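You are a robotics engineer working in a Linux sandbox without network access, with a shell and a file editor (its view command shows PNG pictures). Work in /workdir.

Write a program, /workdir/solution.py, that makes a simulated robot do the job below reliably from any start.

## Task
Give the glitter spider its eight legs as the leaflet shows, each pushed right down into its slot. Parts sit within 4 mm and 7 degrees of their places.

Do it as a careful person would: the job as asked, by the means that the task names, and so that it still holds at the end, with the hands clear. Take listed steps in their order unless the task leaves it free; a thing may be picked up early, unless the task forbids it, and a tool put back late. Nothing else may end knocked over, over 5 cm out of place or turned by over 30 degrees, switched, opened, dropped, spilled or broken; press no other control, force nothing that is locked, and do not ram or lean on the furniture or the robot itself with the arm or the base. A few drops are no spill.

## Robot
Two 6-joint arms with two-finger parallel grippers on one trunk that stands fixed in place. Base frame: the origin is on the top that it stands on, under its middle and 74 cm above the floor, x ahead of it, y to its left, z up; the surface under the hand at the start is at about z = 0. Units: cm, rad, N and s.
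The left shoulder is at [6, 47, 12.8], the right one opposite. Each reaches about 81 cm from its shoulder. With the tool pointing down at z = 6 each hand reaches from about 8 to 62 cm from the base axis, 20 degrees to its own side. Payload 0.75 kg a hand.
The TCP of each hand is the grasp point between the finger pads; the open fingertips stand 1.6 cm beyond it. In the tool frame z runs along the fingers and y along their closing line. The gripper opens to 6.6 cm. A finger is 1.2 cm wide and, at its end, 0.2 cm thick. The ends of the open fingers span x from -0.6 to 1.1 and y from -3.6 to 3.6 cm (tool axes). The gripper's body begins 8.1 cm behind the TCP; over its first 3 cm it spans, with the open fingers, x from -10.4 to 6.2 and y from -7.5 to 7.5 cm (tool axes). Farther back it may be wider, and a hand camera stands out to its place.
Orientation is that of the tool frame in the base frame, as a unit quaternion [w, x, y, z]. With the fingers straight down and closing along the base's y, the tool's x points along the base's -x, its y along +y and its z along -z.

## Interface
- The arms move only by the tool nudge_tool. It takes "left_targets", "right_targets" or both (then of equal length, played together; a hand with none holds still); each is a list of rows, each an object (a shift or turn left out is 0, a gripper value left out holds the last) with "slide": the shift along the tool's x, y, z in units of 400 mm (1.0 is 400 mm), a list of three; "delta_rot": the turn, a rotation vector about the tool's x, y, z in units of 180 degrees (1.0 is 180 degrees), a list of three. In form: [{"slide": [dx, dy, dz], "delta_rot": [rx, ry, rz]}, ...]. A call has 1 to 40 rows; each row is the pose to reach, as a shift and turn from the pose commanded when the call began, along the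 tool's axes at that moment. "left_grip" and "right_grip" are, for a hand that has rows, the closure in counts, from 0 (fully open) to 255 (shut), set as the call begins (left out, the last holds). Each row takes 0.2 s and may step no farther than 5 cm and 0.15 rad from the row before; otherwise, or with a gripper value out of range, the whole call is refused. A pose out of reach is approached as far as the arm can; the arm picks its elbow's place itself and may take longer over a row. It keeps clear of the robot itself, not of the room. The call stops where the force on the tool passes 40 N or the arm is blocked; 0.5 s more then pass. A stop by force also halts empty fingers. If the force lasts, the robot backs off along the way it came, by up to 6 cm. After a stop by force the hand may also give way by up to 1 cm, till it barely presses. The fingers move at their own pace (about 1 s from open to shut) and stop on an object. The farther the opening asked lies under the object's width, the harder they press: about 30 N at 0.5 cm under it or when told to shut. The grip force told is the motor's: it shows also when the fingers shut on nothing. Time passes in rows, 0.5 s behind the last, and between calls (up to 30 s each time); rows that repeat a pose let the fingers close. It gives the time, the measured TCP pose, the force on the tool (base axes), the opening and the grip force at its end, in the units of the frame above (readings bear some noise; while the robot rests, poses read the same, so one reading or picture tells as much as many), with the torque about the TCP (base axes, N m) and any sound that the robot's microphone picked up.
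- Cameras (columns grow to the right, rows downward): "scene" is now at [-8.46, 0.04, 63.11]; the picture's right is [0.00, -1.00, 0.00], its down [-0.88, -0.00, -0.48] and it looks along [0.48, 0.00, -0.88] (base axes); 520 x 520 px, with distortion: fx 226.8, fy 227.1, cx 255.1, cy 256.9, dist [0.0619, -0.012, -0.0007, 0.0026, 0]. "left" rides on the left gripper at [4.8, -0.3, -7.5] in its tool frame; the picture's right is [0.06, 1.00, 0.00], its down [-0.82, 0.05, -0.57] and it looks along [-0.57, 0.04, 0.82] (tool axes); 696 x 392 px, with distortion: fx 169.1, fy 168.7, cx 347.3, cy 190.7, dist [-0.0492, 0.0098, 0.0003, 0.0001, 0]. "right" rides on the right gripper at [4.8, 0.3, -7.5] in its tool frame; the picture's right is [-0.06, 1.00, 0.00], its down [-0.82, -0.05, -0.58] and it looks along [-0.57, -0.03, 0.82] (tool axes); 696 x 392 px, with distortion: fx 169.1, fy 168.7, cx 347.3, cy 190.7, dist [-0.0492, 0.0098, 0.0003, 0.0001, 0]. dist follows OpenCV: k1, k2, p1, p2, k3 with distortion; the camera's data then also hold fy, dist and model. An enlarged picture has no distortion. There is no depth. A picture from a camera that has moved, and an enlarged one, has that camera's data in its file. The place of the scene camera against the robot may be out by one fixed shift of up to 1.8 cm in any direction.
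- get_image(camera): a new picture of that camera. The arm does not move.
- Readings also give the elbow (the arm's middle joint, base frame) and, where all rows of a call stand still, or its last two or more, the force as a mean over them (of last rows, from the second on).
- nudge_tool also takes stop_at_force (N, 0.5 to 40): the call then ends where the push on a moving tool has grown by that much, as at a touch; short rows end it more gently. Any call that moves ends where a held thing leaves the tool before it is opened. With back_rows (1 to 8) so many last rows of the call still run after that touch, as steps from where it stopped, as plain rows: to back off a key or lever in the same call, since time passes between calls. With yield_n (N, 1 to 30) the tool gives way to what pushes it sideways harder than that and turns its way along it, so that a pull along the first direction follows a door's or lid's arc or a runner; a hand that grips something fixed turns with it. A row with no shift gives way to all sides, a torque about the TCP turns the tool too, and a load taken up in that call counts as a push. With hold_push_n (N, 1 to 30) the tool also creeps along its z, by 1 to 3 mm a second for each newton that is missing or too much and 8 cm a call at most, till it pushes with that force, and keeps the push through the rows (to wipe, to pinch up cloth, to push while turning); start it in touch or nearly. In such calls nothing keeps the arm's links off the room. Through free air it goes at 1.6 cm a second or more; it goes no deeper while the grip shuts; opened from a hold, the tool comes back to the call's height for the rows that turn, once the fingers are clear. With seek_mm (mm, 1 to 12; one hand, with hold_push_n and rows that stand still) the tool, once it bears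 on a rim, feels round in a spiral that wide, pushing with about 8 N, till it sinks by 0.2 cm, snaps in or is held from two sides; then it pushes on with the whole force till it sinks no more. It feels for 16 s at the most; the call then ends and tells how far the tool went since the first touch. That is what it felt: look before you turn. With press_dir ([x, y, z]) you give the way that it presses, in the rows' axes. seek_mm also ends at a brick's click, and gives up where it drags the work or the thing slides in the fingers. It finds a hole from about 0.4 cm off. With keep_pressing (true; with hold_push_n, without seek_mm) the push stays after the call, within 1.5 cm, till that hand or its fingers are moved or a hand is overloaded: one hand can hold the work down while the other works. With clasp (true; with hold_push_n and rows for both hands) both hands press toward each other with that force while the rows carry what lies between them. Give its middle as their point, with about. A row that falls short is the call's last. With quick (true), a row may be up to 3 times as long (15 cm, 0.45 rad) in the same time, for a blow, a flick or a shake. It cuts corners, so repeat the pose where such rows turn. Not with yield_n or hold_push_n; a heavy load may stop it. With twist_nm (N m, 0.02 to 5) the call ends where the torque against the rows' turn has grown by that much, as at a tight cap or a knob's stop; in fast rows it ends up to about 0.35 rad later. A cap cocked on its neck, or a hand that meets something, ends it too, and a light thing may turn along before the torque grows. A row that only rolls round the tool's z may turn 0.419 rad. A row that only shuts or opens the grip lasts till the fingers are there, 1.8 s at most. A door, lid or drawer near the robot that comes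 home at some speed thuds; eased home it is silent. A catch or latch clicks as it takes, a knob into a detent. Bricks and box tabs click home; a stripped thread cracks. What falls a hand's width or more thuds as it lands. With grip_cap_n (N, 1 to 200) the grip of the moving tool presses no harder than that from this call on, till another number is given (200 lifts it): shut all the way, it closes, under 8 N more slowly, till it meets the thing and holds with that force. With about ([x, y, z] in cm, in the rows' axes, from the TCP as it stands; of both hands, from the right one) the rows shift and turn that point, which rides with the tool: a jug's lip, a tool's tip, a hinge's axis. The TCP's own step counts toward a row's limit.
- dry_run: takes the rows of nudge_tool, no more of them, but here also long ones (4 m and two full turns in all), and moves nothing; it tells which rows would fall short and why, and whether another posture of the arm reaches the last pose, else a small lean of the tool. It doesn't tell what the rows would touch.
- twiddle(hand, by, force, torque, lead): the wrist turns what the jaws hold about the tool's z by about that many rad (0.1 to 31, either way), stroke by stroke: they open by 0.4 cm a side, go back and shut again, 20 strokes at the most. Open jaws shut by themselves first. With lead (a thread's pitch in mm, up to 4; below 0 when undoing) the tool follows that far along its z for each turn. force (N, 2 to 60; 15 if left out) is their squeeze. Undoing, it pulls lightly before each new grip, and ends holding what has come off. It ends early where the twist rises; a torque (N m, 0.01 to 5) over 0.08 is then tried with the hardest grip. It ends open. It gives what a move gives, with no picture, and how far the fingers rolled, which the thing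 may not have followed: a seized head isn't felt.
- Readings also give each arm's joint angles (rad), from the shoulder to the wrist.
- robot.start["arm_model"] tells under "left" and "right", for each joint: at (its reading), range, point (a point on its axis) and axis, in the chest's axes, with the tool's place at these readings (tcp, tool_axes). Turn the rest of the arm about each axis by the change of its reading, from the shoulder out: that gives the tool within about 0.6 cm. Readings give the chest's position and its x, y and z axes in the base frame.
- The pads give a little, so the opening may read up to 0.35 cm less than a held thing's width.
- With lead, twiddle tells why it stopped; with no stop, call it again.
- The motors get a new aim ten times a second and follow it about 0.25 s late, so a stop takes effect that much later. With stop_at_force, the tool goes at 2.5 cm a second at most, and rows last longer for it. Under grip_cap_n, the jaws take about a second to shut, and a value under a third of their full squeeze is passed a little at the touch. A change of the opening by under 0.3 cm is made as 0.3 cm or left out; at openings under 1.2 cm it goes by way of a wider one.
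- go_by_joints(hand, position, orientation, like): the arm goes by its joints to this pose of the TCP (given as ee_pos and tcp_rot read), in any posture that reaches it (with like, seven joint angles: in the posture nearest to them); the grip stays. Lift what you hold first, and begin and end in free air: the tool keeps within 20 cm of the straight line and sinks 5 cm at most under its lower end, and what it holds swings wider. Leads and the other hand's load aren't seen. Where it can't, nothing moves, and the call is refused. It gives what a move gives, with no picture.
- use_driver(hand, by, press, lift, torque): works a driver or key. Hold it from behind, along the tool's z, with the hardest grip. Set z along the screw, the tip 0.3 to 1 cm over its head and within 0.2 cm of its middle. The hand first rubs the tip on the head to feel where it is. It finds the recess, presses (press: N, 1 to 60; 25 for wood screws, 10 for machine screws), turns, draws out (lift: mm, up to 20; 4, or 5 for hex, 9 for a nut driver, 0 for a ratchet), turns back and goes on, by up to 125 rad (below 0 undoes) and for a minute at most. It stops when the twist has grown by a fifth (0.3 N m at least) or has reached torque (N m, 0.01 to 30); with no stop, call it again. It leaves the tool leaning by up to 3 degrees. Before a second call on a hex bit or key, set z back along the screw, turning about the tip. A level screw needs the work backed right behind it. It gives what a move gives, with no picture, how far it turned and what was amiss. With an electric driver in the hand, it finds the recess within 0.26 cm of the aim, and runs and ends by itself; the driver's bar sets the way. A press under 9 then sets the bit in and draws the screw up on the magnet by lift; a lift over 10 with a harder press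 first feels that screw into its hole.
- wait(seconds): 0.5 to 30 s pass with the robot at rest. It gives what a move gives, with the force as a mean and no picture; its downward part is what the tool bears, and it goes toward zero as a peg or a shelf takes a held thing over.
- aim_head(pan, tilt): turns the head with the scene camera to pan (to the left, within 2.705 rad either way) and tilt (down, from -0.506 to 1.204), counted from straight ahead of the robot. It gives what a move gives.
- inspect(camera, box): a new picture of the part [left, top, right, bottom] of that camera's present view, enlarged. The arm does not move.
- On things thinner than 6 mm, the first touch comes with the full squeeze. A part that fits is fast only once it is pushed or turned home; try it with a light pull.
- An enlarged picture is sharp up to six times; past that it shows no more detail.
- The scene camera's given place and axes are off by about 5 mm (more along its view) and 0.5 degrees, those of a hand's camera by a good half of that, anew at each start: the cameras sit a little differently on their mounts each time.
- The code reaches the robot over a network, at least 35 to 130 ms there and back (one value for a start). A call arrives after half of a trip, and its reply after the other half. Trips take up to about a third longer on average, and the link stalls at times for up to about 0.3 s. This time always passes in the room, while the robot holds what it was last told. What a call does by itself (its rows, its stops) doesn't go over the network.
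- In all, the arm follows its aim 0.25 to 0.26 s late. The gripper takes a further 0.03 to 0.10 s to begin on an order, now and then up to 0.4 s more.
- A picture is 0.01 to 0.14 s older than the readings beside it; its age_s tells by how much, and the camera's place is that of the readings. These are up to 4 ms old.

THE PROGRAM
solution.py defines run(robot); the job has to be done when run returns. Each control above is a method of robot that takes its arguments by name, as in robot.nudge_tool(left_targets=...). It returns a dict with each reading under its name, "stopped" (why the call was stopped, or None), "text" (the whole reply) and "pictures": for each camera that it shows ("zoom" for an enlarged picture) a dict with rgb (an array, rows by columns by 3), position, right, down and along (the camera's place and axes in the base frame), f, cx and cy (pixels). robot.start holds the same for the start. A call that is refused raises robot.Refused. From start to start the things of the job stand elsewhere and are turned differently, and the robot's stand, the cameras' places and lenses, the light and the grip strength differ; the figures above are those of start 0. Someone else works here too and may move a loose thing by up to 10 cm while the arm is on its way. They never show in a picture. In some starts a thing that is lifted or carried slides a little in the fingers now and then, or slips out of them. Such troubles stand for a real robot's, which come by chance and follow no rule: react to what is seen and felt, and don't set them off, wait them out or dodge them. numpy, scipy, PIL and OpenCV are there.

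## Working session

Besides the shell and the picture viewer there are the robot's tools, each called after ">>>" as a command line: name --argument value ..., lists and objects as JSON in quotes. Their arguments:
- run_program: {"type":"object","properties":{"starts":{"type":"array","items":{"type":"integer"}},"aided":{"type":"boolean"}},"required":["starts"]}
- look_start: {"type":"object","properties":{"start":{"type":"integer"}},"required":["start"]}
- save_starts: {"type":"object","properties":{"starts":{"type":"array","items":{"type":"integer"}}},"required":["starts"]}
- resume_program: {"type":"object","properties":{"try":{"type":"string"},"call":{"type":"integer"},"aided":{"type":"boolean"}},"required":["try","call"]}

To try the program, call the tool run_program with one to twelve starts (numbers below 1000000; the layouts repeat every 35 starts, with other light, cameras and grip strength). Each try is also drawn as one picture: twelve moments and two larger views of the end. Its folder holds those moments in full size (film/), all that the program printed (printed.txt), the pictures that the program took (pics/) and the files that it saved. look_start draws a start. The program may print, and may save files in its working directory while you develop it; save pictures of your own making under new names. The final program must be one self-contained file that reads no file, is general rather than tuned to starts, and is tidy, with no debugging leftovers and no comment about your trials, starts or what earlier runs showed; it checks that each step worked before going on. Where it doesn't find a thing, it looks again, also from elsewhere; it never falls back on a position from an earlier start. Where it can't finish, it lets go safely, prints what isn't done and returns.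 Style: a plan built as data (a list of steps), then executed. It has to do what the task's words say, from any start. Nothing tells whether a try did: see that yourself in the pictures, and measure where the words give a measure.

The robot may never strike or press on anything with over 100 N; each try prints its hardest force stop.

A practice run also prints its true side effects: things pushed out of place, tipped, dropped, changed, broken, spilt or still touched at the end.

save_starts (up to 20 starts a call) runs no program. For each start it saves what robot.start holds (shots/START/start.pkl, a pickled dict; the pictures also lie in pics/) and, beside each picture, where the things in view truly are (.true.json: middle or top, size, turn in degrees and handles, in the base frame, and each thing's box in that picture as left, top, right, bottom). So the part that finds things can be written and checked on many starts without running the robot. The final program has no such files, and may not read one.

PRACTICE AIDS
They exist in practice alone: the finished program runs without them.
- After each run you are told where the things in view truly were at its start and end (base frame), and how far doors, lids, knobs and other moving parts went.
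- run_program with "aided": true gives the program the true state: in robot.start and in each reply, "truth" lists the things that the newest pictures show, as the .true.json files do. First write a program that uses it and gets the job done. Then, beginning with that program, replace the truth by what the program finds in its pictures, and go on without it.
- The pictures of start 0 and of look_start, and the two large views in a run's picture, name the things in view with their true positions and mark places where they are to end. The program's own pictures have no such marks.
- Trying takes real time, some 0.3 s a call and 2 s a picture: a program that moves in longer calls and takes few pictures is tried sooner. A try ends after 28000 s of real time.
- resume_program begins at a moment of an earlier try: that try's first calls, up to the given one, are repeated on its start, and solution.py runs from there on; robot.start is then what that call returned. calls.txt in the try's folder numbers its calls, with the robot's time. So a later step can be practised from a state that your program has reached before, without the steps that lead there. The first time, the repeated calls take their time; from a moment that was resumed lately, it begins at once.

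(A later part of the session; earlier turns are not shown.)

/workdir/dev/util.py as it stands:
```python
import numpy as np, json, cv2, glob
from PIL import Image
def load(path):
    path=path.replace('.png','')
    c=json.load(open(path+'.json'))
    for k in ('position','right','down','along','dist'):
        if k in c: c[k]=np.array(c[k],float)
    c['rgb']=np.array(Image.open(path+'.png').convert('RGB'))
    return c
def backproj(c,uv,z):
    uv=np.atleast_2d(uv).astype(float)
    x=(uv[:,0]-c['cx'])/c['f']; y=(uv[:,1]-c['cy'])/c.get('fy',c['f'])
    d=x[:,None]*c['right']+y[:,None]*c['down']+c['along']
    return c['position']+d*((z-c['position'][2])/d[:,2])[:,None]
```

```bash
cd /workdir && cat src/3_room.py src/4_arm.py
```

```text
# ----------------------------------------------------------------------------------- room to work

SIDES = {"left": 1, "right": -1}
EASY_REACH, EASY_ROLL = 55.5, 172 * DEG
MAST_FOOT = 6.0
MAST_CLEARANCE = 19.0  # of the body's middle, so that a hand over any slot stays off the camera's mast


def shoulder(side):
    return np.array([6.0, 47.0 * SIDES[side]])


def bearing_from(side, xy):
    away = xy - shoulder(side)
    return np.arctan2(away[..., 1], away[..., 0])


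def arm_margin(side, xy, yaw):
    """How far (about cm) a hand that points down at this place and yaw is from the ends of its reach and its roll."""
    roll = np.abs(wrap(yaw - bearing_from(side, xy)))
    return np.minimum(EASY_REACH - np.linalg.norm(xy - shoulder(side), axis=-1), (EASY_ROLL - roll) / (4 * DEG))


def nearer_side(frame):
    return "left" if frame[1, 3] > 0 else "right"


def carried(spots, point):
    """Where a point of the body lies, for each spot (x, y, yaw) of the body."""
    c, s = np.cos(spots[:, 2]), np.sin(spots[:, 2])
    return spots[:, :2] + np.c_[c * point[0] - s * point[1], s * point[0] + c * point[1]]


def spot_of(frame):
    return np.array([frame[0, 3], frame[1, 3], heading(frame)])


def discs(slots):
    """The spider with legs in these slots as (middle, radius) of balls in the body frame."""
    balls = [(HEAD, HEAD_RADIUS), (TAIL, TAIL_RADIUS), (np.array([0, 0, -1.0]), BODY_RADIUS)]
    return balls + [(point, 0.5) for slot in slots for point in place(seat(slot), upright(along(SPINE[slot.kind], 12)))]


class Table:
    """How far each place on the table is from anything but the spider."""

    XS, YS, CELL = (-4, 60), (-44, 44), 0.25

    def __init__(self, views, body, fitted):
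        cells = grid(self.XS, self.YS, self.CELL)
        taken = np.zeros(cells.shape[:2], bool)
        for view in views:
            pixels = view.pixels(cells)
            colour = cv2.GaussianBlur(sample(cv2.GaussianBlur(view.rgb, (0, 0), 1), pixels), (0, 0), 0.8)
            grey = colour.mean(2)
            lines = grey < .88 * cv2.morphologyEx(grey, cv2.MORPH_CLOSE, np.ones((7, 7)))
            taken |= view.holds(pixels, 8) & (lines | (grey < 50) | (np.ptp(colour, axis=2) > .25 * grey + 8))
        eye = views[0].pose[:3, 3]
        rays = (cells - eye) / np.linalg.norm(cells - eye, axis=2, keepdims=True)
        for middle, radius in discs(fitted):
            middle = place(body, middle)
            taken &= np.linalg.norm(np.cross(rays, middle - eye), axis=2) > radius + 1.2
            taken &= np.linalg.norm(cells[..., :2] - middle[:2], axis=2) > radius + 1.0
        _, labels, stats, _ = cv2.connectedComponentsWithStats(np.uint8(taken))
        taken &= stats[labels, cv2.CC_STAT_AREA] > 30
        taken |= np.linalg.norm(cells, axis=2) < MAST_FOOT
        self.gaps = cv2.distanceTransform(np.uint8(~taken), cv2.DIST_L2, 5) * self.CELL

    def gap(self, xy):
        index = np.rint((xy - (self.XS[0], self.YS[0])) / self.CELL).astype(int)
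        index = np.clip(index, 0, np.array(self.gaps.shape) - 1)
        return self.gaps[index[..., 0], index[..., 1]]

    def clearance(self, spots, slots):
        return np.min([self.gap(carried(spots, middle)) - radius for middle, radius in discs(slots)], 0)


class Planner:
    """Chooses the body's place and the arm for each slot; the holder's side has the next slot's leg in hand."""

    def __init__(self, table, fitted, legs, holder):
        self.table, self.fitted, self.legs, self.holder = table, fitted, legs, holder
        self.empty = [slot for slot in SLOTS if slot not in fitted]

    def share_out(self, spots, kind):
        """For each spot, the best way to share the empty slots of a kind between the arms: margins and sides."""
        slots = [slot for slot in self.empty if slot.kind == kind]
        supply = [nearer_side(leg.pose) for leg in self.legs if leg.kind == kind]
        ways = [way for way in itertools.product(SIDES, repeat=len(slots))
                if slots[0] != self.empty[0] or self.holder in (None, way[0])]
        lacks = [sum(max(0, way.count(side) - supply.count(side)) for side in SIDES) for way in ways]
        ways = [way for way, lack in zip(ways, lacks) if lack == min(lacks)]
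        margin = {(side, slot): arm_margin(side, carried(spots, (seat(slot) @ thigh_hold(slot))[:2, 3]),
                                           spots[:, 2] + slot.bearing) for side in SIDES for slot in slots}
        margins = np.array([[margin[side, slot] for side, slot in zip(way, slots)] for way in ways])
        worth = margins.min(1) + 0.01 * margins.mean(1)
        return worth.max(0), [ways[index] for index in worth.argmax(0)]

    def next_side(self, here):
        return self.share_out(here[None], self.empty[0].kind)[1][0][0]

    def ease(self, spots):
        """The least margin, of room and of reach, that the rest of the job has with the body at each spot."""
        margins = [self.table.clearance(spots, SLOTS), np.linalg.norm(spots[:, :2], axis=1) - MAST_CLEARANCE]
        return np.min(margins + [self.share_out(spots, kind)[0] for kind in {slot.kind for slot in self.empty}], 0)

    def better_spots(self, here):
        """Spots with more ease to which the body can slide straight, the best first."""
        spots = np.array(list(itertools.product(np.arange(16, 36, .5), np.arange(-14, 14.1, .5),
                                                here[2] + np.arange(-60, 61, 7.5) * DEG)))
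        gain = np.minimum(self.ease(spots), 3.5) - self.ease(here[None])
        worth = gain - .03 * np.linalg.norm(spots[:, :2] - here[:2], axis=1) - .01 * np.abs(spots[:, 2] - here[2]) / DEG
        least = min(self.table.clearance(here[None], self.fitted)[0] - .3, 1.0)
        for index in np.argsort(-worth)[:3000]:
            way = np.linspace(here, spots[index], 30)
            if gain[index] > 0.7 and self.table.clearance(way, self.fitted).min() >= least:
                yield spots[index]

    def free_stance(self, side, body, near):
        """A level pose on the free table where this arm can stand a leg, if possible near the given pose."""
        spots = np.array(list(itertools.product(np.arange(6, 36.), np.arange(-38, 38.1), np.arange(0, 360, 15) * DEG)))
        margins = [np.linalg.norm(carried(spots, (x, 0)), axis=1) - 17 for x in (-3, 11)]
        for x, room in ((-3, 4), (1.5, 4.5), (6, 3), (11, 2.5)):
            xy = carried(spots, (x, 0))
            margins += [self.table.gap(xy) - room, xy[:, 0] - 3, 38 - xy[:, 0]]
            margins += [np.linalg.norm(xy - place(body, middle)[:2], axis=1) - radius - room
                        for middle, radius in discs(self.fitted)]
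            if x > 0:
                margins += [arm_margin(side, xy, spots[:, 2]) - 4, np.linalg.norm(xy - shoulder(side), axis=1) - 22]
        effort = np.linalg.norm(spots[:, :2] - near[:2, 3], axis=1) + 5 * np.abs(wrap(spots[:, 2] - heading(near)))
        x, y, yaw = spots[np.argmax(np.minimum(np.min(margins, 0), 1.5) - .02 * effort)]
        dbg("stance", x, y, yaw / DEG, np.min(margins, 0).max())  #dbg
        return level(x, y, 0, yaw)


# -------------------------------------------------------------------------------------- the robot

class Setback(Exception):
    """A step did not go as planned: the hands draw back, and it is tried again from a new look."""


class Link:
    """The robot, with its latest readings."""

    def __init__(self, robot):
        self.robot, self.state = robot, robot.start

    def call(self, control, **arguments):
        try:
            reply = getattr(self.robot, control)(**arguments)
        except self.robot.Refused as refusal:
            raise Setback(f"{control} was refused: {refusal}") from None
        if "left_ee_pos" in reply:
            self.state = reply
        dbg_call(control, arguments, reply)  #dbg
        return reply


class SceneCamera:
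    def __init__(self, link):
        self.link, self.shift = link, np.zeros(3)
        self.aimed, self.whole, self.gain = None, None, 1.0

    def aim(self, pan, tilt):
        if self.aimed != (pan, tilt):
            self.link.call("aim_head", pan=pan, tilt=tilt)
            self.whole = View(self.link.call("get_image", camera="scene")["pictures"]["scene"])
            self.aimed, self.gain = (pan, tilt), self.whole.white_balance()

    def look(self, points):
        reply = self.link.call("inspect", camera="scene", box=self.whole.box(points - self.shift))
        view = View(reply["pictures"]["zoom"], self.gain)
        view.pose[:3, 3] += self.shift
        return view


class Arm:
    """An arm whose true pose is its read one, corrected for its joints' zeros and its hand's mount."""

    JOINTS = [0, 1, 3, 4, 5, 6]
    STRETCH, WRIST, SHOULDER_HEIGHT = 60.0, 20.0, 12.8

    def __init__(self, link, side):
        self.link, self.side, self.sign = link, side, SIDES[side]
        self.model = link.robot.start["arm_model"][side]
        self.camera = View(link.robot.start["pictures"][side])
        self.gain = self.camera.white_balance()
        self.mount = inverse(self.reading()) @ self.camera.pose
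        self.errors = np.zeros(12)
        self.load = None  # a Leg, posed in the tool's frame

    def sense(self, name):
        return np.array(self.link.state[f"{self.side}_{name}"])

    def reading(self):
        w, x, y, z = self.sense("tcp_rot")
        return pose(Rotation.from_quat([x, y, z, w]).as_matrix(), self.sense("ee_pos"))

    def forward(self, angles):
        frame = level(z=self.SHOULDER_HEIGHT)
        for j in self.JOINTS:
            axis, point = np.array(self.model["axis"][j]), np.array(self.model["point"][j])
            turn = Rotation.from_rotvec(axis / np.linalg.norm(axis) * (angles[j] - self.model["at"][j])).as_matrix()
            frame = frame @ pose(turn, point - turn @ point)
        u, _, v = np.linalg.svd(np.array(self.model["tool_axes"]).T)
        return frame @ pose(u @ v, self.model["tcp"])

    def roll_at(self, frame, near=0.0):
        """About the last joint's angle at a pose, within half a turn of near."""
        roll = self.sign * (heading(frame) + np.pi - bearing_from(self.side, frame[:2, 3]))
        return near + wrap(roll - near)

    def solve(self, target, roll):
        angles = np.array([-self.sign * bearing_from(self.side, target[:2, 3]), .2, 0, 1.2, 0, 1.7, roll])
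        scale = np.array([1, 1, 1, 20, 20, 20])
        for _ in range(12):
            frame = self.forward(angles)
            miss = offset(frame, target) * scale
            if np.abs(miss).max() < 1e-3:
                break
            slopes = np.stack([offset(frame, self.forward(angles + np.eye(7)[j] * 1e-5)) * scale / 1e-5
                               for j in self.JOINTS], 1)
            change = np.linalg.solve(slopes.T @ slopes + .01 * np.eye(6), slopes.T @ miss)
            angles[self.JOINTS] += change * min(1, .5 / np.abs(change).max())
        return angles

    def correction(self, angles, errors):
        """The true pose of the fingers in the frame of the read one."""
        zeros = np.insert(errors[:6], 2, 0)
        return inverse(self.forward(angles)) @ self.forward(angles + zeros)

    def tool(self):
        return self.reading() @ self.correction(self.sense("joint angles"), self.errors)

    def held(self):
        return [Leg(self.load.kind, self.tool() @ self.load.pose)] if self.load else []

    def learn(self, sightings, body):
        """Finds the errors from sightings (reading, joint angles, the body seen from the camera); returns the body."""
        noise = np.array([.06, .06, .06, .004, .004, .003])
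        likely = np.array([.012, .012, .012, .04, .04, .05, .2, .2, .2, .004, .004, .004, 1.5, 1.5, .012])

        def moved(guess):
            return body @ level(guess[12], guess[13], 0, guess[14])

        def misses(guess):
            seen = [reading @ self.correction(angles, guess) @ from_twist(guess[6:12]) @ self.mount @ sight
                    for reading, angles, sight in sightings]
            return np.concatenate([offset(moved(guess), frame) / noise for frame in seen] + [guess / likely])

        solution = least_squares(misses, np.r_[self.errors, 0, 0, 0])
        self.errors = solution.x[:12]
        return moved(solution.x), float(np.sqrt(np.mean(solution.fun ** 2)))

    def look(self, points):
        self.camera.pose = self.tool() @ from_twist(self.errors[6:]) @ self.mount
        reply = self.link.call("inspect", camera=self.side, box=self.camera.box(points, 3))
        view = View(reply["pictures"]["zoom"], self.gain)
        view.pose = self.camera.pose
        return view

    def within_reach(self, target):
        """The target, drawn toward the shoulder as far as the arm needs."""
        away = target[:2, 3] - shoulder(self.side)
        distance = np.linalg.norm(away)
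        most = np.sqrt(self.STRETCH ** 2 - (target[2, 3] + self.WRIST - self.SHOULDER_HEIGHT) ** 2) - .7
        return level(*(away / distance * min(0, most - distance))) @ target

    def path(self, target, pace):
        """Rows to a true pose: straight, with the last joint kept inside its range."""
        start, roll = self.reading(), self.sense("joint angles")[6]
        end_roll, limit = self.roll_at(target), self.model["range"][6][1] - .5 * DEG
        if abs(self.roll_at(target, roll) - roll) < 25 * DEG and abs(self.roll_at(target, roll)) < limit + 12 * DEG:
            end_roll = self.roll_at(target, roll)
        angles = self.solve(target, end_roll) - np.insert(self.errors[:6], 2, 0)
        end = target @ inverse(self.correction(angles, self.errors))
        excess = angles[6] - np.clip(angles[6], -limit, limit)
        end = end @ level(yaw=self.sign * excess)

        def split(frame, near):
            tilt = offset(hand(*frame[:3, 3], heading(frame) + np.pi), frame)[3:]
            return np.r_[frame[:3, 3], self.roll_at(frame, near), tilt]

        first, last = split(start, roll), split(end, angles[6])
        for count in itertools.count(max(1, int(np.ceil(np.linalg.norm(last[:3] - first[:3]) / pace)))):
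            poses = [hand(*at[:3], bearing_from(self.side, at[:2]) + self.sign * at[3])
                     @ from_twist(np.r_[0, 0, 0, at[4:]]) for at in np.linspace(first, last, count + 1)]
            if count > abs(last[3] - first[3]) and all(np.linalg.norm(offset(a, b)[3:]) < .13
                                                       for a, b in zip(poses, poses[1:])):
                return [offset(start, frame) for frame in poses[1:]]

    def send(self, rows, **options):
        options[f"{self.side}_targets"] = [{"slide": [float(value) for value in row[:3] / 40],
                                            "delta_rot": [float(value) for value in row[3:] / np.pi]} for row in rows]
        stopped = self.link.call("nudge_tool", **options)["stopped"]
        if stopped:
            raise Setback(f"the {self.side} arm was stopped: {stopped}")

    def move(self, target, pace=3.0, **options):
        rows = self.path(target, pace)
        while len(rows) > 39:
            self.send(rows[:min(40, len(rows) // 2)], **options)
            rows = self.path(target, pace)
        self.send(rows + rows[-1:], **options)

    def shift(self, way, turn=(0, 0, 0), pace=0.25):
        """Moves the command by this much along the base's axes, wherever the tool has got to."""
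        to_tool = self.tool()[:3, :3].T
        count = int(np.ceil(max(np.linalg.norm(way) / pace, np.linalg.norm(turn) / .1, 1)))
        rows = list(np.linspace(0, np.r_[to_tool @ way, to_tool @ turn], count + 1)[1:])
        self.send(rows + rows[-1:])

    def settle(self, target, tolerance):
        for _ in range(4):
            if np.abs(offset(self.tool(), target)[:3]).max() < tolerance:
                break
            self.move(target)

    def grip(self, width):
        """Sets the opening; returns what it has become."""
        self.send([np.zeros(6)], **{f"{self.side}_grip": int(round(255 * (1 - width / 6.6)))})
        return float(self.sense("width"))
```

```bash
cd /workdir && cat src/5_job.py src/dbg.py src/build.py
```

```text
# ---------------------------------------------------------------------------------------- the job

TRAVEL_HEIGHT = 25.0  # of the tool: a held leg's foot then passes over the legs on the boards
PARKS = [(24, 36, 27), (13, 31, 30)]
FINGERTIP = level(z=1.5)
TOP_RIM = ring(BODY_RADIUS, np.arange(12) * 30 * DEG)
ATTEMPTS = 8


def swing(load):
    """How far a leg's foot has swung down in the fingers."""
    return np.arctan2(load.pose[2, 0], -load.pose[0, 0])


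def hull(leg):
    return place(leg.pose, np.r_[upright(OUTLINE[leg.kind], -1), upright(OUTLINE[leg.kind], 1)])


class Job:
    def __init__(self, robot):
        self.link = Link(robot)
        self.scene = SceneCamera(self.link)
        self.arms = {side: Arm(self.link, side) for side in SIDES}
        self.fitted, self.pressed, self.calibrated = [], [], []
        self.body, self.legs, self.planner = None, [], None

    def holder(self):
        return next((arm for arm in self.arms.values() if arm.load), None)

    # Looking

    def rise(self, arm):
        here = arm.tool()
        if here[2, 3] < TRAVEL_HEIGHT - 1.5:
            arm.move(raised(here, min(6, TRAVEL_HEIGHT - here[2, 3])), pace=2)
            arm.move(arm.within_reach(raised(here, TRAVEL_HEIGHT - here[2, 3])))

    def park(self, arm, which=0):
        """Straight up and then aside, out of the scene camera's way."""
        x, y, z = PARKS[which]
        target = hand(x, y * arm.sign, z, bearing_from(arm.side, np.array([x, y * arm.sign])))
        self.rise(arm)
        if np.linalg.norm(arm.tool()[:3, 3] - target[:3, 3]) > 2.5:
            arm.move(target, pace=4)

    def sight_spider(self, guess):
        """The body's pose near the guess, or None, and the scene camera's picture of it."""
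        view = self.scene.look(place(guess, np.r_[TOP_RIM * 3.2 - (0, 0, 3), TOP_RIM * 2.2 + (0, 0, 9)]))
        yaws = heading(guess) + np.arange(-6, 6.1, 1.5) * DEG
        score, guess = find_body([view], *around(guess, 1.5), self.fitted, yaws=yaws, cell=.15)
        match = fit(spider_edges(self.fitted), [view], guess, (1, 1, 1.5, .002, .002, .03), (8, 5, 3, 2.5))
        dbg("scene body", score, match.count, match.share)  #dbg
        if score < .5 or match.count < 25 or match.share < .4:
            return None, view
        way = match.pose[:3, 3] - view.pose[:3, 3] if self.scene.shift.any() else np.array([0, 0, 1.0])
        way *= (BODY_TOP - match.pose[2, 3]) / way[2]
        view.pose[:3, 3] += way
        if not self.scene.shift.any():
            self.scene.shift += way
        return level(*(match.pose[:3, 3] + way), heading(match.pose)), view

    def survey(self):
        """Finds the body, the loose legs and the free table; looks from elsewhere if something is missed."""
        holder, best = self.holder(), None
        for which, (pan, tilt) in enumerate([(0, 1.0), (0.15, 0.85)]):
            for arm in self.arms.values():
                self.park(arm, which)
            self.scene.aim(pan, tilt)
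            views = [self.scene.look(corners((27, y, 5), (24, 22, 5))) for y in (-33, 0, 33)]
            before = self.scene.shift.copy()
            score, guess = find_body(views, (4, 52), (-30, 30), self.fitted)
            body = self.sight_spider(guess)[0] if score > .45 else None
            if body is None:
                continue
            for view in views:
                view.pose[:3, 3] += self.scene.shift - before
            held = holder.held() if holder else []
            legs = [leg for leg in find_legs(views, (4, 56), (-50, 50), seated_legs(body, self.fitted) + held)
                    if np.linalg.norm(leg.pose[:2, 3] - body[:2, 3]) > 6]
            if best is None or len(legs) >= len(self.legs):
                best, self.body, self.legs = which, body, legs
                self.planner = Planner(Table(views, body, self.fitted), self.fitted, legs + held,
                                       holder and holder.side)
            dbg_survey(self)  #dbg
            if len(legs + held + self.fitted) >= len(SLOTS):
                break
        if best is None:
            raise Setback("the body is not to be seen")

    def sight_body(self, arm, doubt, tilt=0.02):
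        """Finds the body anew with a hand's camera, within the doubt of where it was."""
        held = arm.held()
        tabs = [place(leg.pose, corners((0, 0, 0), 1.4)) for leg in held if doubt < 1]
        view = arm.look(np.concatenate([place(self.body, TOP_RIM * (1.05 + doubt / BODY_RADIUS))] + tabs))
        guesses, loose = [self.body], max(doubt, .2)
        if doubt >= 1:
            heights = self.body[2, 3] + np.linspace(-10, 10, 1 + 2 * int(tilt * 20)) * tilt * (tilt > .05)
            yaws = heading(self.body) + np.arange(-5, 5.1) * doubt * DEG
            guesses.append(find_body([view], *around(self.body, doubt), self.fitted, heights, yaws, .15)[1])
        match = best_fit(spider_edges(self.fitted, moved(inverse(self.body), held), root_only=True), [view], guesses,
                         (loose, loose, max(loose / 3, 15 * tilt), tilt, tilt, .05 * loose))
        dbg("sight body", doubt, match.count, match.share, offset(self.body, match.pose) * U)  #dbg
        if match.count < 35 or match.share < .45:
            raise Setback(f"the {arm.side} hand does not see the body where it was")
        self.body = match.pose
        return view

    def sight_leg(self, arm, leg, doubt):
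        """Finds a standing leg anew with a hand's camera."""
        knee = upright(SPINE[leg.kind])[2]
        view = arm.look(place(leg.pose, np.r_[corners((0, 0, 0), 1.2 + doubt), corners(knee, .8 + doubt / 2)]))
        guesses = [leg.pose]
        if doubt >= 1:
            stances = [level(yaw=turn) @ pose(leg.pose[:3, :3], (0, 0, leg.pose[2, 3]))
                       for turn in np.arange(-12, 12.1, 1.5) * DEG]
            guesses.append(scan([view], leg_marks(leg.kind), stances, *around(leg.pose, doubt), .12)[0][1])
        match = best_fit(leg_edges(leg.kind), [view], [guess @ level(x) for guess in guesses for x in (0, .6)],
                         (.5, .5, .05, .003, .002, .05), (24, 16, 10, 6, 4, 2.5))
        dbg("sight leg", doubt, match.count, match.share, offset(leg.pose, match.pose) * U)  #dbg
        if match.count < 30 or match.share < .45:
            raise Setback(f"the {arm.side} hand does not see the {leg.kind} leg where it was")
        return Leg(leg.kind, match.pose)

    def sight_load(self, arm, spread=(.08, .1, .6, .02, .25, .04), bare_tab=True, view=None):
        """Measures how the leg lies in the fingers, where it may have slid down or swung about their tips."""
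        leg, tip = arm.held()[0], arm.tool() @ FINGERTIP
        on_tip = inverse(tip) @ leg.pose
        measure = joined([(leg_edges(leg.kind, bare_tab), on_tip)])
        reaches = (6, 4, 2.5) if view else (40, 24, 14, 8, 4, 2.5)
        for swings in ((-.1, .4), (0, .6, 1.2)):
            tips = [tip @ pitched(angle) for angle in swings]
            views = [view or arm.look(np.concatenate([hull(Leg(leg.kind, frame @ on_tip)) for frame in tips]))]
            match = best_fit(measure, views, tips if len(tips) > 2 else [tip], spread, reaches)
            if match.share > .5 or view or not bare_tab:
                break
        dbg("sight load", match.count, match.share, offset(tip, match.pose) * U, "swing", swing(Leg(0, inverse(arm.tool()) @ match.pose @ on_tip)) / DEG, dbg_tilt(arm))  #dbg
        if match.count < 25 or match.share < .4:
            raise Setback(f"the {arm.side} hand does not see the leg in its fingers")
        arm.load = Leg(leg.kind, inverse(arm.tool()) @ match.pose @ on_tip)

    # Getting ready

    def calibrate(self, arm, rolls=(0, 80, 150, -70)):
        """Learns an arm's errors by looking at the slots with the hand turned several ways."""
        before, sightings = self.body, []
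        middle = before[:2, 3]
        for roll in rolls:
            yaw = bearing_from(arm.side, middle) + roll * DEG * arm.sign
            arm.move(arm.within_reach(hand(*(middle + 2 * np.array([np.cos(yaw), np.sin(yaw)])), 17, yaw)))
            if not sightings:
                self.sight_body(arm, 4, tilt=.15)
            view = self.sight_body(arm, 1.5 if sightings else .3, tilt=.1)
            sightings.append((arm.reading(), arm.sense("joint angles"), inverse(view.pose) @ self.body))
            self.body, misfit = arm.learn(sightings, before)
        dbg("calibrated", arm.side, misfit, arm.errors[:6] / DEG, arm.errors[6:9], offset(before, self.body) * U)  #dbg
        self.park(arm)
        after = self.sight_spider(before)[0]
        if after is None or np.abs(offset(before, after)[:2]).max() > .3 or misfit > 2.5:
            arm.errors[:] = 0
            raise Setback("the body did not lie still while the arm looked at it")
        self.scene.shift[:2] += (self.body[:2, 3] - before[:2, 3]) / (1 + len(self.calibrated))

    def get_to_know(self, side):
        self.make_room()
        self.calibrate(self.arms[side])
        self.calibrated.append(side)

    def hold_for_sliding(self, spots):
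        """The best way (arm, hold in the body frame, width) for a free hand to slide the body along these spots."""
        holds = [(seat(slot) @ hand(1.6, 0, 5.3, 0), LEG_THICKNESS) for slot in self.fitted]
        if not any(abs(slot.bearing) < 50 * DEG for slot in self.fitted):
            holds += [(hand(HEAD[0], 0, -.3, yaw), 2 * HEAD_RADIUS) for yaw in ((np.pi,) if holds else (0, np.pi))]
        ways = []
        for (hold, width), arm in itertools.product(holds, self.arms.values()):
            xy, yaw = carried(spots, hold[:2, 3]), spots[:, 2] + heading(hold) + np.pi
            roll = np.abs(np.unwrap(wrap(yaw - bearing_from(arm.side, xy)))).max()
            margin = arm_margin(arm.side, xy, yaw).min()
            if not arm.load and margin > -3 and roll < EASY_ROLL:
                ways.append((min(margin, 6) - roll + (arm.side in self.calibrated) + width, arm, hold, width))
        return max(ways, key=lambda way: way[0])[1:] if ways else None

    def make_room(self):
        """Looks, and slides the body till both arms reach its slots and the legs have room."""
        self.survey()
        for _ in range(3):
            here = spot_of(self.body)
            dbg("ease", self.planner.ease(here[None])[0])  #dbg
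            if self.planner.ease(here[None])[0] > (0.3 if self.calibrated else 1.2):
                return
            for spot in itertools.islice(self.planner.better_spots(here), 200):
                way = self.hold_for_sliding(np.linspace(here, spot, 8))
                if way:
                    self.slide_body(*way, level(spot[0], spot[1], BODY_TOP, spot[2]))
                    self.survey()
                    break
            else:
                return

    def take_hold(self, arm, hold, width):
        """Grips the spider at a hold in the body frame, where it is this wide."""
        arm.grip(6.6 if width > 1 else 1.5)
        arm.move(arm.within_reach(raised(self.body @ hold, TRAVEL_HEIGHT - BODY_TOP - hold[2, 3])))
        for height, doubt in ((12 if self.fitted and width > 1 else 9, 2), (4.5, 1)):
            arm.move(arm.within_reach(raised(self.body @ hold, height)), pace=1.5, stop_at_force=20)
            self.sight_body(arm, doubt)
            self.body = level(*self.body[:3, 3], heading(self.body))
            arm.settle(arm.within_reach(raised(self.body @ hold, height)), .2)
        arm.move(self.body @ hold, pace=.6, stop_at_force=15)
        arm.settle(self.body @ hold, .2)
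        if abs(arm.grip(0) - width + .1) > .4:
            raise Setback("the fingers missed the spider")

    def slide_body(self, arm, hold, width, target):
        dbg("slide", arm.side, width, spot_of(self.body) * [1, 1, 57.3], spot_of(target) * [1, 1, 57.3])  #dbg
        if not arm.errors.any():
            shift = self.scene.shift.copy()
            self.calibrate(arm, rolls=(0, 70, -70))
            target = level(*(self.scene.shift - shift)) @ target
        self.take_hold(arm, hold, width)
        end = raised(target, self.body[2, 3] - BODY_TOP) @ hold
        arm.move(raised(end, .2 if width > 1 else 0), pace=.8)
        arm.move(end)
        self.let_go(arm, 6.6 if width > 1 else 1.4)

    # Taking a leg

    def let_go(self, arm, width):
        arm.load = None
        arm.grip(width)
        here = arm.tool()
        for height in (1, 2.5, 6):
            arm.move(raised(here, height), pace=height / 3)

    def fetch(self, slot):
        """The arm for this slot, with a leg for it in hand."""
        self.make_room()
        if self.holder():
            return self.holder()
        side = self.planner.next_side(spot_of(self.body))
        legs = [leg for leg in self.legs if leg.kind == slot.kind]
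        if not legs:
            raise Setback(f"no {slot.kind} leg is to be seen")
        leg = next((leg for leg in legs if nearer_side(leg.pose) == side), legs[0])
        arm, hold = self.arms[nearer_side(leg.pose)], thigh_hold(slot)
        arm.grip(2.8)
        arm.move(arm.within_reach(raised(leg.pose @ hold, TRAVEL_HEIGHT - leg.pose[2, 3] - hold[2, 3])))
        arm.move(raised(leg.pose @ hold, 11.5 - hold[2, 3]), pace=1.5)
        leg = self.sight_leg(arm, leg, 2.5)
        arm.move(raised(leg.pose @ hold, 2), pace=1.5, stop_at_force=20)
        self.draw(arm, leg, hold)
        return arm

    def draw(self, arm, leg, hold):
        """Takes a standing leg that is between the open fingers, and lifts it."""
        leg = self.sight_leg(arm, leg, .5)
        arm.move(leg.pose @ hold, pace=.5)
        arm.settle(leg.pose @ hold, .15)
        dbg("at leg", offset(leg.pose @ hold, arm.tool()) * U)  #dbg
        width = arm.grip(0)
        if abs(width - LEG_THICKNESS + .1) > .25:
            raise Setback(f"the fingers closed to {width:.2f} cm, not on the leg")
        here = arm.tool()
        arm.load = Leg(leg.kind, inverse(here) @ leg.pose)
        self.sight_load(arm, (.3, .1, .2, .02, .002, .05), bare_tab=False)
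        for height in (1, 2, 3):
            arm.move(raised(here, height), pace=.35)
        self.rise(arm)

    def stand(self, arm):
        """Stands the held leg on the free table and loosens the grip: the foot lands first and swings it level."""
        self.rise(arm)
        load = arm.load
        foot = upright(OUTLINE[load.kind])[OUTLINE[load.kind][:, 1].argmin()]
        lean = np.arctan2(foot[2] + TAB_DEPTH, foot[0] + .7)
        stance = self.planner.free_stance(arm.side, self.body, arm.held()[0].pose) @ level(z=2.05) @ pitched(lean)
        tip = (inverse(load.pose) @ FINGERTIP)[:3, 3]
        targets = [hand(*place(stance @ pitched(angle, foot), tip), heading(stance)) @ inverse(FINGERTIP)
                   for angle in np.linspace(max(swing(load) - lean, 0), 0, 5)]
        arm.move(arm.within_reach(raised(targets[0], TRAVEL_HEIGHT - targets[0][2, 3])))
        arm.move(raised(targets[0], 2), pace=1.5)
        for target in targets:
            arm.move(target, pace=.5)
        arm.load = None
        arm.grip(1.3)
        return Leg(load.kind, stance)

    def has_slipped(self, arm):
        """Whether the leg has swung too far to go in, or has slid so far that the fingertips are near its edge."""
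        self.sight_load(arm)
        x, _, z = (inverse(arm.load.pose) @ FINGERTIP)[:3, 3]
        inside = cv2.pointPolygonTest(np.float32(OUTLINE[arm.load.kind]), (x, z), True)
        dbg("  inside", inside)  #dbg
        return abs(swing(arm.load)) > 12 * DEG or inside < 0

    # Fitting a leg

    def tool_over(self, arm, slot, height):
        return self.body @ seat(slot) @ level(z=height) @ inverse(arm.load.pose)

    def miss(self, arm, slot):
        """The twist from the slot's seat to the held leg, with the shift taken at the tip of its tab."""
        tip = level(z=-TAB_DEPTH)
        return offset(self.body @ seat(slot) @ tip, arm.held()[0].pose @ tip)

    def steer(self, arm, slot, down, aim=(0, 0), lean=True):
        """Takes back most of the sideways miss, and the lean, while going down by this much."""
        miss, axes = self.miss(arm, slot), (self.body @ seat(slot))[:3, :3]
        way = axes @ np.r_[.7 * (aim - miss[:2]), -down]
        turn = axes @ (-miss[3:] * lean)
        arm.shift(way + np.cross(turn, arm.tool()[:3, 3] - place(arm.held()[0].pose, (0, 0, -TAB_DEPTH))), turn)

    def line_up(self, arm, slot):
        """Brings the tab to just over its slot; gives up if the leg has slipped in the fingers."""
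        for height, doubt in ((16, 3), (7, 1)):
            if self.has_slipped(arm):
                return False
            arm.move(arm.within_reach(self.tool_over(arm, slot, height)))
            self.sight_body(arm, doubt)
        arm.move(self.tool_over(arm, slot, 5), pace=1)
        self.steer(arm, slot, .8)
        if self.has_slipped(arm):
            return False
        self.sight_load(arm, (.03, .05, .05, .01, .05, .01), view=self.sight_body(arm, .2, tilt=.01))
        for _ in range(8):
            miss = self.miss(arm, slot)
            dbg("  hover", miss * U)  #dbg
            if miss[2] < TAB_DEPTH + .65 and np.abs(miss[:2]).max() < .12:
                break
            self.steer(arm, slot, np.clip(miss[2] - TAB_DEPTH - .45, 0, .5), lean=np.abs(miss[3:]).max() > DEG)
        return True

    def enter(self, arm, slot, rest):
        """Taps with the tab till it is in the mouth of its slot."""
        taps = 0
        for _ in range(24):
            miss, push = self.miss(arm, slot), arm.sense("wrist_force")[2] - rest
            dbg("  enter", miss * U, push)  #dbg
            if miss[2] < TAB_DEPTH - .5:
                return True
            taps += push > 6
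            aim = .03 * taps * np.array([np.cos(2.4 * taps), np.sin(2.4 * taps)])
            self.steer(arm, slot, -push / 12 if push > 6 else .35, aim, lean=False)
        return False

    def push_home(self, arm, slot, rest):
        """Goes down till the leg bears firmly, then takes the push off again."""
        for _ in range(12):
            arm.shift([0, 0, -.5])
            height, push = self.miss(arm, slot)[2], arm.sense("wrist_force")[2] - rest
            dbg("  down", self.miss(arm, slot) * U, arm.sense("wrist_force"))  #dbg
            if push > (12 if height < .35 else 20) or height < -.4:
                break
        for _ in range(6):
            push = arm.sense("wrist_force")[2] - rest
            if push < 3:
                break
            arm.shift([0, 0, min(push / 16, 1.2)])
            dbg("  up", self.miss(arm, slot) * U, arm.sense("wrist_force"))  #dbg

    def tab_is_in(self, arm, slot):
        """Whether the held leg stands in its slot; if the camera can't tell, the arm's readings decide."""
        with contextlib.suppress(Setback):
            self.sight_body(arm, .5)
            self.sight_load(arm, bare_tab=False)
        miss = self.miss(arm, slot)
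        dbg("  in?", miss * U)  #dbg
        return miss[2] < TAB_DEPTH - .45 and np.abs(miss[:2]).max() < .6

    def insert(self, arm, slot):
        for _ in range(6):
            if not self.line_up(arm, slot):
                self.draw(arm, self.stand(arm), thigh_hold(slot))
                continue
            rest = arm.sense("wrist_force")[2]
            if self.enter(arm, slot, rest):
                self.push_home(arm, slot, rest)
            if self.tab_is_in(arm, slot):
                self.fitted.append(slot)
                return self.let_go(arm, 1.4)
            arm.move(raised(arm.tool(), 4), pace=.5)
        raise Setback(f"the tab does not go into the {slot.name} slot")

    def press_down(self, slot, in_body):
        """Takes a leg that stands high or askew in its slot, sets it straight and pushes it home."""
        hold = in_body @ hand(1.6, 0, 5.3, 0)
        there = self.body @ hold
        arm = self.arms[max(SIDES, key=lambda side: arm_margin(side, there[:2, 3], heading(there) + np.pi))]
        self.take_hold(arm, hold, LEG_THICKNESS)
        try:
            arm.load = Leg(slot.kind, inverse(arm.tool()) @ self.body @ in_body)
            rest = arm.sense("wrist_force")[2]
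            self.steer(arm, slot, 0)
            self.push_home(arm, slot, rest)
        finally:
            self.let_go(arm, 1.4)

    def check_seats(self):
        """Looks whether each fitted leg is there, straight and right down; pushes one that is not."""
        for arm in self.arms.values():
            self.park(arm)
        body, view = self.sight_spider(self.body)
        if body is None:
            self.survey()
            body, view = self.sight_spider(self.body)
        if body is None:
            raise Setback("the spider is not to be seen")
        self.body = body
        for slot in self.fitted:
            home = body @ seat(slot)
            match, *higher = [fit(seat_edges(slot, self.fitted), [view], home @ level(z=z) @ pitched(angle),
                                  (.006, .01, .4, .02, .008, .03), (6, 4, 2.5))
                              for z, angle in ((0, 0), (.7, 0), (1.2, .1), (1.7, .1))]
            match = max([match] + [other for other in higher if other.count > 1.5 * match.count], key=lambda m: m.count)
            miss, spine = offset(home, match.pose), place(match.pose, upright(along(SPINE[slot.kind], 20)))
            if slot == self.fitted[-1] or len(self.fitted) == 8 or miss[2] > .25: dbg("seat", slot.name, match.count, match.share, miss * U)  #dbg
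            if match.share < .25 and sample(view.shade(slot.kind), view.pixels(spine)[None]).mean() < .2:
                self.fitted.remove(slot)
                raise Setback(f"the {slot.name} leg is not in its slot")
            if (miss[2] > .4 or np.linalg.norm(miss[3:]) > 6 * DEG) and self.pressed.count(slot) < 2:
                self.pressed.append(slot)
                self.press_down(slot, inverse(body) @ match.pose)
                raise Setback(f"the {slot.name} leg was not right down")

    def add_leg(self, slot):
        for due in SLOTS[:SLOTS.index(slot) + 1]:
            if due not in self.fitted:
                self.insert(self.fetch(due), due)
        self.check_seats()

    # After a setback

    def draw_back(self):
        """Forgets a leg that has left the fingers, and lets go of anything that was not meant to be carried."""
        for arm in self.arms.values():
            if arm.load and arm.sense("width") < .4:
                arm.load = None
            if not arm.load and arm.sense("gripper_force") > 5:
                self.let_go(arm, 6.6 if arm.sense("width") > 2 else 1.4)

    def give_up(self):
        self.draw_back()
        for arm in self.arms.values():
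            if arm.load:
                self.stand(arm)
                self.let_go(arm, 2.8)
            self.park(arm)


PLAN = [("get_to_know", "left"), ("get_to_know", "right")] + [("add_leg", slot) for slot in SLOTS]


def carry_out(job, step, argument):
    for _ in range(ATTEMPTS):
        try:
            job.draw_back()
            getattr(job, step)(argument)
            return True
        except Setback as setback:
            print(f"Setback: {str(setback)[:70]}.")
            dbg("SETBACK", setback)  #dbg
    return False


def run(robot):
    job = Job(robot)
    _D['job'] = job  #dbg
    for step, argument in PLAN:
        dbg("==", step, argument)  #dbg
        if not carry_out(job, step, argument):
            with contextlib.suppress(Setback):
                job.give_up()
            undone = [slot.name for slot in SLOTS if slot not in job.fitted or slot == argument]
            print(f"Not done: the {', '.join(undone)} leg(s).")
            return
    print("All eight legs are in.")
import json as _json, time as _time, pickle as _pickle
U = np.array([10, 10, 10, 57.3, 57.3, 57.3])
np.set_printoptions(precision=1, suppress=True, linewidth=200)
_D = {"n": 0, "log": None, "truth": None, "t": _time.time(), "clock": 0, "job": None}
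_F = open("dbg.txt", "w")
def dbg(*a):
    print(f"[{_D['n']}]", *[round(float(x), 2) if isinstance(x, (float, np.floating)) else x for x in a], flush=True, file=_F)
def dbg_call(control, arguments, reply):
    _D["n"] += 1
    if _D["log"] is None: _D["log"] = open("log.jsonl", "w")
    if reply.get("truth") and arguments.get("camera") == "scene":
        _D["last"] = reply["truth"]
    r = {k: v for k, v in reply.items() if k not in ("pictures", "text", "truth") and "times; it" not in k}
    t = reply.get("text", "")
    extra = [l for l in t.split("\n") if l and (":" not in l or not l.startswith(("left_", "right_", "chest", "head", "clock", "left joints", "right joints")))]
    extra = [l for l in extra if "so far" not in l]
    if reply.get("truth"): _D["any"] = reply["truth"]
    if extra and control == "nudge_tool": dbg("TEXT", " | ".join(extra)[:260])
    job, st = _D["job"], None
    if job and control == "inspect":
        st = {"body": job.body, "fitted": [SLOTS.index(s) for s in job.fitted], "shift": job.scene.shift, "gain": job.scene.gain}
        arm = job.arms.get(arguments["camera"])
        if arm:
            st.update(gain=arm.gain, cam=arm.camera.pose, tool=arm.tool(), errors=arm.errors, load=arm.load and [arm.load.kind, arm.load.pose])
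    _D["log"].write(_json.dumps({"n": _D["n"], "wall": round(_time.time() - _D["t"], 1), "name": control, "args": {a: (b[-1] if "targets" in a else b) for a, b in arguments.items()}, "r": r, "truth": reply.get("truth"), "st": st}, default=lambda o: np.asarray(o).tolist()) + "\n"); _D["log"].flush()
def dbg_survey(job):
    s = ""
    for t in _D.get("last") or []:
        if "body" in t["name"]:
            a = (t["yaw"] - 90) * DEG
            s = f"true {np.array(t['centre'][:2]) + 2.15 * np.array([np.cos(a), np.sin(a)])} {wrap(a) / DEG:.0f}"
    dbg("survey", spot_of(job.body) * [1, 1, 57.3], s, "shift", job.scene.shift, " ".join(f"{l.kind[0]}({l.pose[0,3]:.0f},{l.pose[1,3]:.0f},{heading(l.pose)/DEG:.0f})" for l in job.legs), f"t={_time.time()-_D['t']:.0f}")


def dbg_tilt(arm):
    c = place(arm.held()[0].pose, (4.5, 0, 2))
    ts = sorted([t for t in _D.get("any") or [] if "leg" in t["name"]], key=lambda t: np.linalg.norm(np.array(t["centre"]) - c))
    return f"hand {np.degrees(np.arcsin(arm.tool()[2, 0])):.1f} true {ts[0].get('tilt', 0)}" if ts else ""


import glob,sys
fs=sorted(glob.glob('/workdir/src/[0-9]_*.py')); final='final' in sys.argv
if not final: fs.insert(1,'/workdir/src/dbg.py')
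s=''.join(open(f).read() for f in fs)
if final: s=''.join(l for l in s.splitlines(True) if not l.rstrip().endswith('#dbg'))
for f in sys.argv[1:]:
    if f.endswith('.py'): s+='\n'+open(f).read()
open('/workdir/solution.py','w').write(s); compile(s,'solution.py','exec'); print(len(s.splitlines()),'lines')
```

```bash
cd /workdir && cat dev/lib.py dev/f0.py dev/f1.py dev/x1.py dev/s.py
```

```text
import glob,time,sys,json
from util import load
from PIL import Image
dbg=lambda *a:None
for f in sorted(glob.glob('/workdir/src/[0-9]_*.py')): exec(compile(open(f).read(),f,'exec'))
np.set_printoptions(precision=2,suppress=True,linewidth=170)
U=np.array([10,10,10,57.3,57.3,57.3])
def truth(s):
    th=json.load(open(glob.glob(f'/workdir/shots/{s%35}/pics/*scene*.true.json')[0]))['things']
    b=[t for t in th if 'body' in t['name']][0]; a=(b['yaw']-90)*DEG
    MB=level(*(np.array(b['centre'][:2])+2.15*np.array([np.cos(a),np.sin(a)])),3,a); legs=[]
    for t in th:
        if 'leg' in t['name']:
            y=t['yaw']*DEG; legs.append(Leg(t['name'].split()[0],level(*t['centre'][:2],4.2,y)@level(-(t['size'][0]/2-.98))))
    return MB,legs
def draw(v,measure,M,L=3,s=1,im=None):
    if im is None: im=cv2.resize(np.clip(v.rgb,0,255).astype(np.uint8),None,fx=s,fy=s,interpolation=cv2.INTER_CUBIC)
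    e=measure(v,M,L)
    if e is not None:
        for a,b,o in zip(v.pixels(place(M,e.points)),e.pixels,e.found):
            cv2.circle(im,tuple(np.int32((a+.5)*s-.5)),1,(0,255,0) if o and np.linalg.norm(a-b)<.9 else (255,255,0) if o else (255,0,0),-1)
    return im
def tile(ims,out='/tmp/m.png',cols=2,scale=1):
    ims=[cv2.resize(np.clip(i,0,255).astype(np.uint8),None,fx=scale,fy=scale,interpolation=cv2.INTER_AREA) for i in ims]
    h=max(i.shape[0] for i in ims); w=max(i.shape[1] for i in ims); M=np.zeros((h*((len(ims)+cols-1)//cols),w*cols,3),np.uint8)
    for k,i in enumerate(ims): M[k//cols*h:k//cols*h+i.shape[0],k%cols*w:k%cols*w+i.shape[1]]=i if i.ndim==3 else i[...,None]
    Image.fromarray(M).save(out)
def pics_of(d):
    L=[json.loads(l) for l in open(d+'/log.jsonl')]; fs=sorted(glob.glob(d+'/pics/*.png'),key=lambda f:int(f.split('/')[-1].split('_')[0]))[3:]
    ns=[l['n'] for l in L if l['name'] in ('inspect','get_image')]
    return L,dict(zip(ns,fs))

class Run:
    def __init__(s,d):
        s.d=d if d.startswith('/') else glob.glob(f'/workdir/runs/{d}')[0]; s.L,s.P=pics_of(s.d); s.by={l['n']:l for l in s.L}
    def view(s,n):
        st=s.by[n]['st']; v=View(load(s.P[n]),np.array(st['gain']))
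        if 'cam' in st: v.pose=np.array(st['cam'])
        else: v.pose[:3,3]+=st['shift']
        return v
    def state(s,n):
        st=dict(s.by[n]['st'])
        for k in ('body','tool','cam'):
            if st.get(k) is not None: st[k]=np.array(st[k])
        st['fitted']=[SLOTS[i] for i in st['fitted']]
        if st.get('load'): st['load']=Leg(st['load'][0],np.array(st['load'][1]))
        return st
    def truth(s,n): return s.by[n]['truth']
from lib import *
import re
def drops(run='019'):
    out=[]
    for d in sorted(glob.glob(f'/workdir/runs/{run}_*'),key=lambda d:int(re.search(r'start(\d+)',d)[1])):
        for l in open(d+'/dbg.txt'):
            m=re.match(r'\[(\d+)\] DROP (\w+) (\w+) (\d) (\d+) (\d+) \[(.*?)\] \[(.*?)\] (\S+) (\S+)',l)
            if m: out.append(dict(d=d,s=int(re.search(r'start(\d+)',d)[1]),n=int(m[1]),how=m[2],kind=m[3],k=int(m[4]),n0=int(m[5]),n1=int(m[6]),at=np.array(m[7].split(),float),c=np.array(m[8].split(','),float),yaw=float(m[9]),tilt=float(m[10])))
    return out
if __name__=='__main__':
    ims=[]
    for i,D in enumerate(drops()):
        R=Run(D['d']); v=R.view(D['n1']); im=np.clip(v.rgb,0,255).astype(np.uint8).copy()
        cv2.putText(im,f"{i} s{D['s']} {D['how']} z{D['at'][2]:.0f} {D['kind']} t{D['tilt']:.0f}",(5,30),0,.9,(255,255,0),2); ims.append(im)
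    tile(ims,cols=8,scale=.45); print(len(ims))
from f0 import *
import lib,pickle
C={'long':(5.29,0,2.82),'short':(4.1,0,1.7)}
def context(D):
    """known legs from the last survey line + fitted"""
    R=Run(D['d']); st=R.state(D['n1']); body=st['body']
    ns=[n for n in R.P if n<=D['n0']][-4:-1]; tiles=[R.view(n) for n in ns]
    fitted=seated_legs(body,st['fitted'])
    legs=[l for l in find_legs(tiles,(4,56),(-50,50),fitted) if np.linalg.norm(l.pose[:2,3]-body[:2,3])>6]
    return [tuple(l) for l in legs],[tuple(l) for l in fitted],body,ns
import os
if not os.path.exists('/tmp/ctx.pkl'): pickle.dump([context(D) for D in drops()],open('/tmp/ctx.pkl','wb'))
CT=pickle.load(open('/tmp/ctx.pkl','rb'))
def case(i):
    D=drops()[i]; R=Run(D['d']); legs,fitted,body,ns=CT[i]
    return D,R,[Leg(*l) for l in legs],[Leg(*l) for l in fitted],body,[R.view(n) for n in ns],[R.view(n) for n in sorted(R.P) if D['n1']<n<=D['n']]
if __name__=='__main__':
    ims=[]; out={}
    for i in (map(int,sys.argv[1:]) if sys.argv[1:] else range(35)):
        if i in (4,5,16): continue
        D,R,legs,fitted,body,tiles,hands=case(i); t=time.time(); k=D['kind']
        near=[l for l in legs if np.linalg.norm(place(l.pose,C[l.kind])-D['c'])<2.5 and l.kind==k]
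        known=[l for l in legs if not any(l is x for x in near)]+fitted
        g=stray_guesses(tiles,k,known,body,6); ds=[np.linalg.norm(place(x,C[k])[:2]-D['c'][:2]) for x in g]; t1=time.time()-t
        g=stray_guesses(hands,k,known,body,6)
        fs=[fit(leg_edges(k,True,moved(inverse(x),known)),hands,x,(.6,.6,.6,.15,.15,.15),(14,10,6,4,2.5)) for x in g]
        if not fs: print(i,'none',np.round(ds,0)); continue
        f=max(fs,key=lambda f:f.count); out[i]=f.pose
        print(i,k[0],'S'*len(near),'scene',np.round(ds[:3],0),'hand',[x.count for x in fs],round(f.share,2),'err',np.round(place(f.pose,C[k])-D['c'],1),round(np.degrees(np.arccos(f.pose[2,2]))-D['tilt']),f'{t1:.0f}/{time.time()-t:.0f}s')
        ims.append(draw(hands[1],leg_edges(k,True),f.pose)[:,150:550])
    if not sys.argv[1:]: pickle.dump(out,open('/tmp/strays.pkl','wb'))
    tile(ims,cols=8,scale=.6)
def run(robot):
    job = Job(robot); _D['job'] = job
    rng = np.random.default_rng(int(abs(robot.start["left_ee_pos"][0] * 1000 + robot.start["right_ee_pos"][1] * 100)))
    k = int(rng.integers(0, 6))
    for step, argument in PLAN[:2 + k]:
        dbg("==", step, argument)
        if not carry_out(job, step, argument): return
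    seen = []
    for j, how in enumerate(["spider", "lift", "lift" if rng.random() < .5 else "transit"]):
        try:
            job.survey()
            slot = SLOTS[k]
            if j == 0:
                arm = job.fetch(slot)
                arm.move(arm.within_reach(job.tool_over(arm, slot, 16)))
                arm.move(arm.within_reach(job.tool_over(arm, slot, rng.uniform(3.5, 16))))
            else:
                side = list(SIDES)[j - 1] if k % 2 else list(SIDES)[2 - j]
                legs = [l for l in job.legs if nearer_side(l.pose) == side]
                leg = legs[int(rng.integers(len(legs)))]
                slot = [s for s in SLOTS if s.kind == leg.kind][int(rng.integers(4))]
                arm, hold = job.arms[side], thigh_hold(slot)
                arm.grip(2.8)
                arm.move(arm.within_reach(raised(leg.pose @ hold, TRAVEL_HEIGHT - leg.pose[2, 3] - hold[2, 3])))
                arm.move(raised(leg.pose @ hold, 11.5 - hold[2, 3]), pace=1.5)
                leg = job.sight_leg(arm, leg, 2.5)
                arm.move(raised(leg.pose @ hold, 2), pace=1.5, stop_at_force=20)
                rise = job.rise
                if how == "lift":
                    job.rise = lambda a: a.move(raised(a.tool(), rng.uniform(0, 13)))
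                job.draw(arm, leg, hold); job.rise = rise
                if how == "transit":
                    a, b = arm.tool(), arm.within_reach(job.tool_over(arm, slot, 16)); t = rng.uniform(.15, .8)
                    arm.move(hand(*(a[:3, 3] * (1 - t) + b[:3, 3] * t), heading(a) + np.pi + t * wrap(heading(b) - heading(a))))
            kind, at = arm.load.kind, arm.tool()
            arm.load = None; arm.grip(1.15); arm.grip(1.6)
            job.rise = Job.rise.__get__(job)
            job.survey()
            n0 = _D["n"]
            v = job.scene.look(corners((27, 0, 5), (24, 50, 5)))
            ts = [t for t in _D["last"] if kind in t["name"] and not any(np.linalg.norm(np.array(t["centre"]) - c) < 1.5 for c in seen)]
            zs = {"long": (7.0, 5.8), "short": (5.9, 4.7)}[kind]
            t = max(ts, key=lambda t: t["tilt"] + 10 * min(abs(t["centre"][2] - z) for z in zs))
            c = np.array(t["centre"]); seen.append(c)
            job.scene.look(corners(c, 9))
            arm = job.arms["left" if c[1] > 0 else "right"]
            yaw = bearing_from(arm.side, c[:2]); n1 = _D["n"]
            for y in (-9, 0, 9):
                arm.move(arm.within_reach(hand(*c[:2], 24, yaw) @ level(-1, y)))
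                arm.look(corners(c, 8))
            dbg("DROP", how, kind, k, n0, n1, at[:3, 3], t["centre"], t["yaw"], t["tilt"])
        except Setback as s:
            dbg("SETBACK", s); job.rise = Job.rise.__get__(job); job.draw_back()
    for arm in job.arms.values(): job.park(arm)
import sys,glob,re,json,numpy as np
ctx=int(sys.argv[2]) if len(sys.argv)>2 else 1
for d in sorted(glob.glob(f'/workdir/runs/{sys.argv[1]}*'),key=lambda d:int(re.search(r'start(\d+)',d)[1])):
    L=open(d+'/dbg.txt').read().splitlines(); legs=[]; cur=None
    for l in L:
        if '== add_leg' in l: cur=dict(e=0,sw=0,z='',st=0); legs.append(cur)
        if cur is None: continue
        if '  enter' in l: cur['e']+=1
        if ' stance ' in l: cur['st']+=1
        m=re.search(r'swing (\S+)',l)
        if m: cur['sw']=max(cur['sw'],abs(float(m[1])))
        m=re.search(r'in\? \[(.*)\]',l)
        if m: cur['z']=m[1].split()[2]
    print(d.split('/')[-1],'slides',sum(' slide ' in l for l in L),'|',' '.join(f"e{c['e']}/s{c['sw']:.0f}/z{c['z']}"+'R'*c['st'] for c in legs),L[-1][:6])
    for i,l in enumerate(L):
        if 'SETBACK' in l or 'TEXT' in l:
            for k in L[max(0,i-ctx*('SETBACK' in l)):i+1]: print('    ',re.sub(r'\s+',' ',k)[:150])
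```

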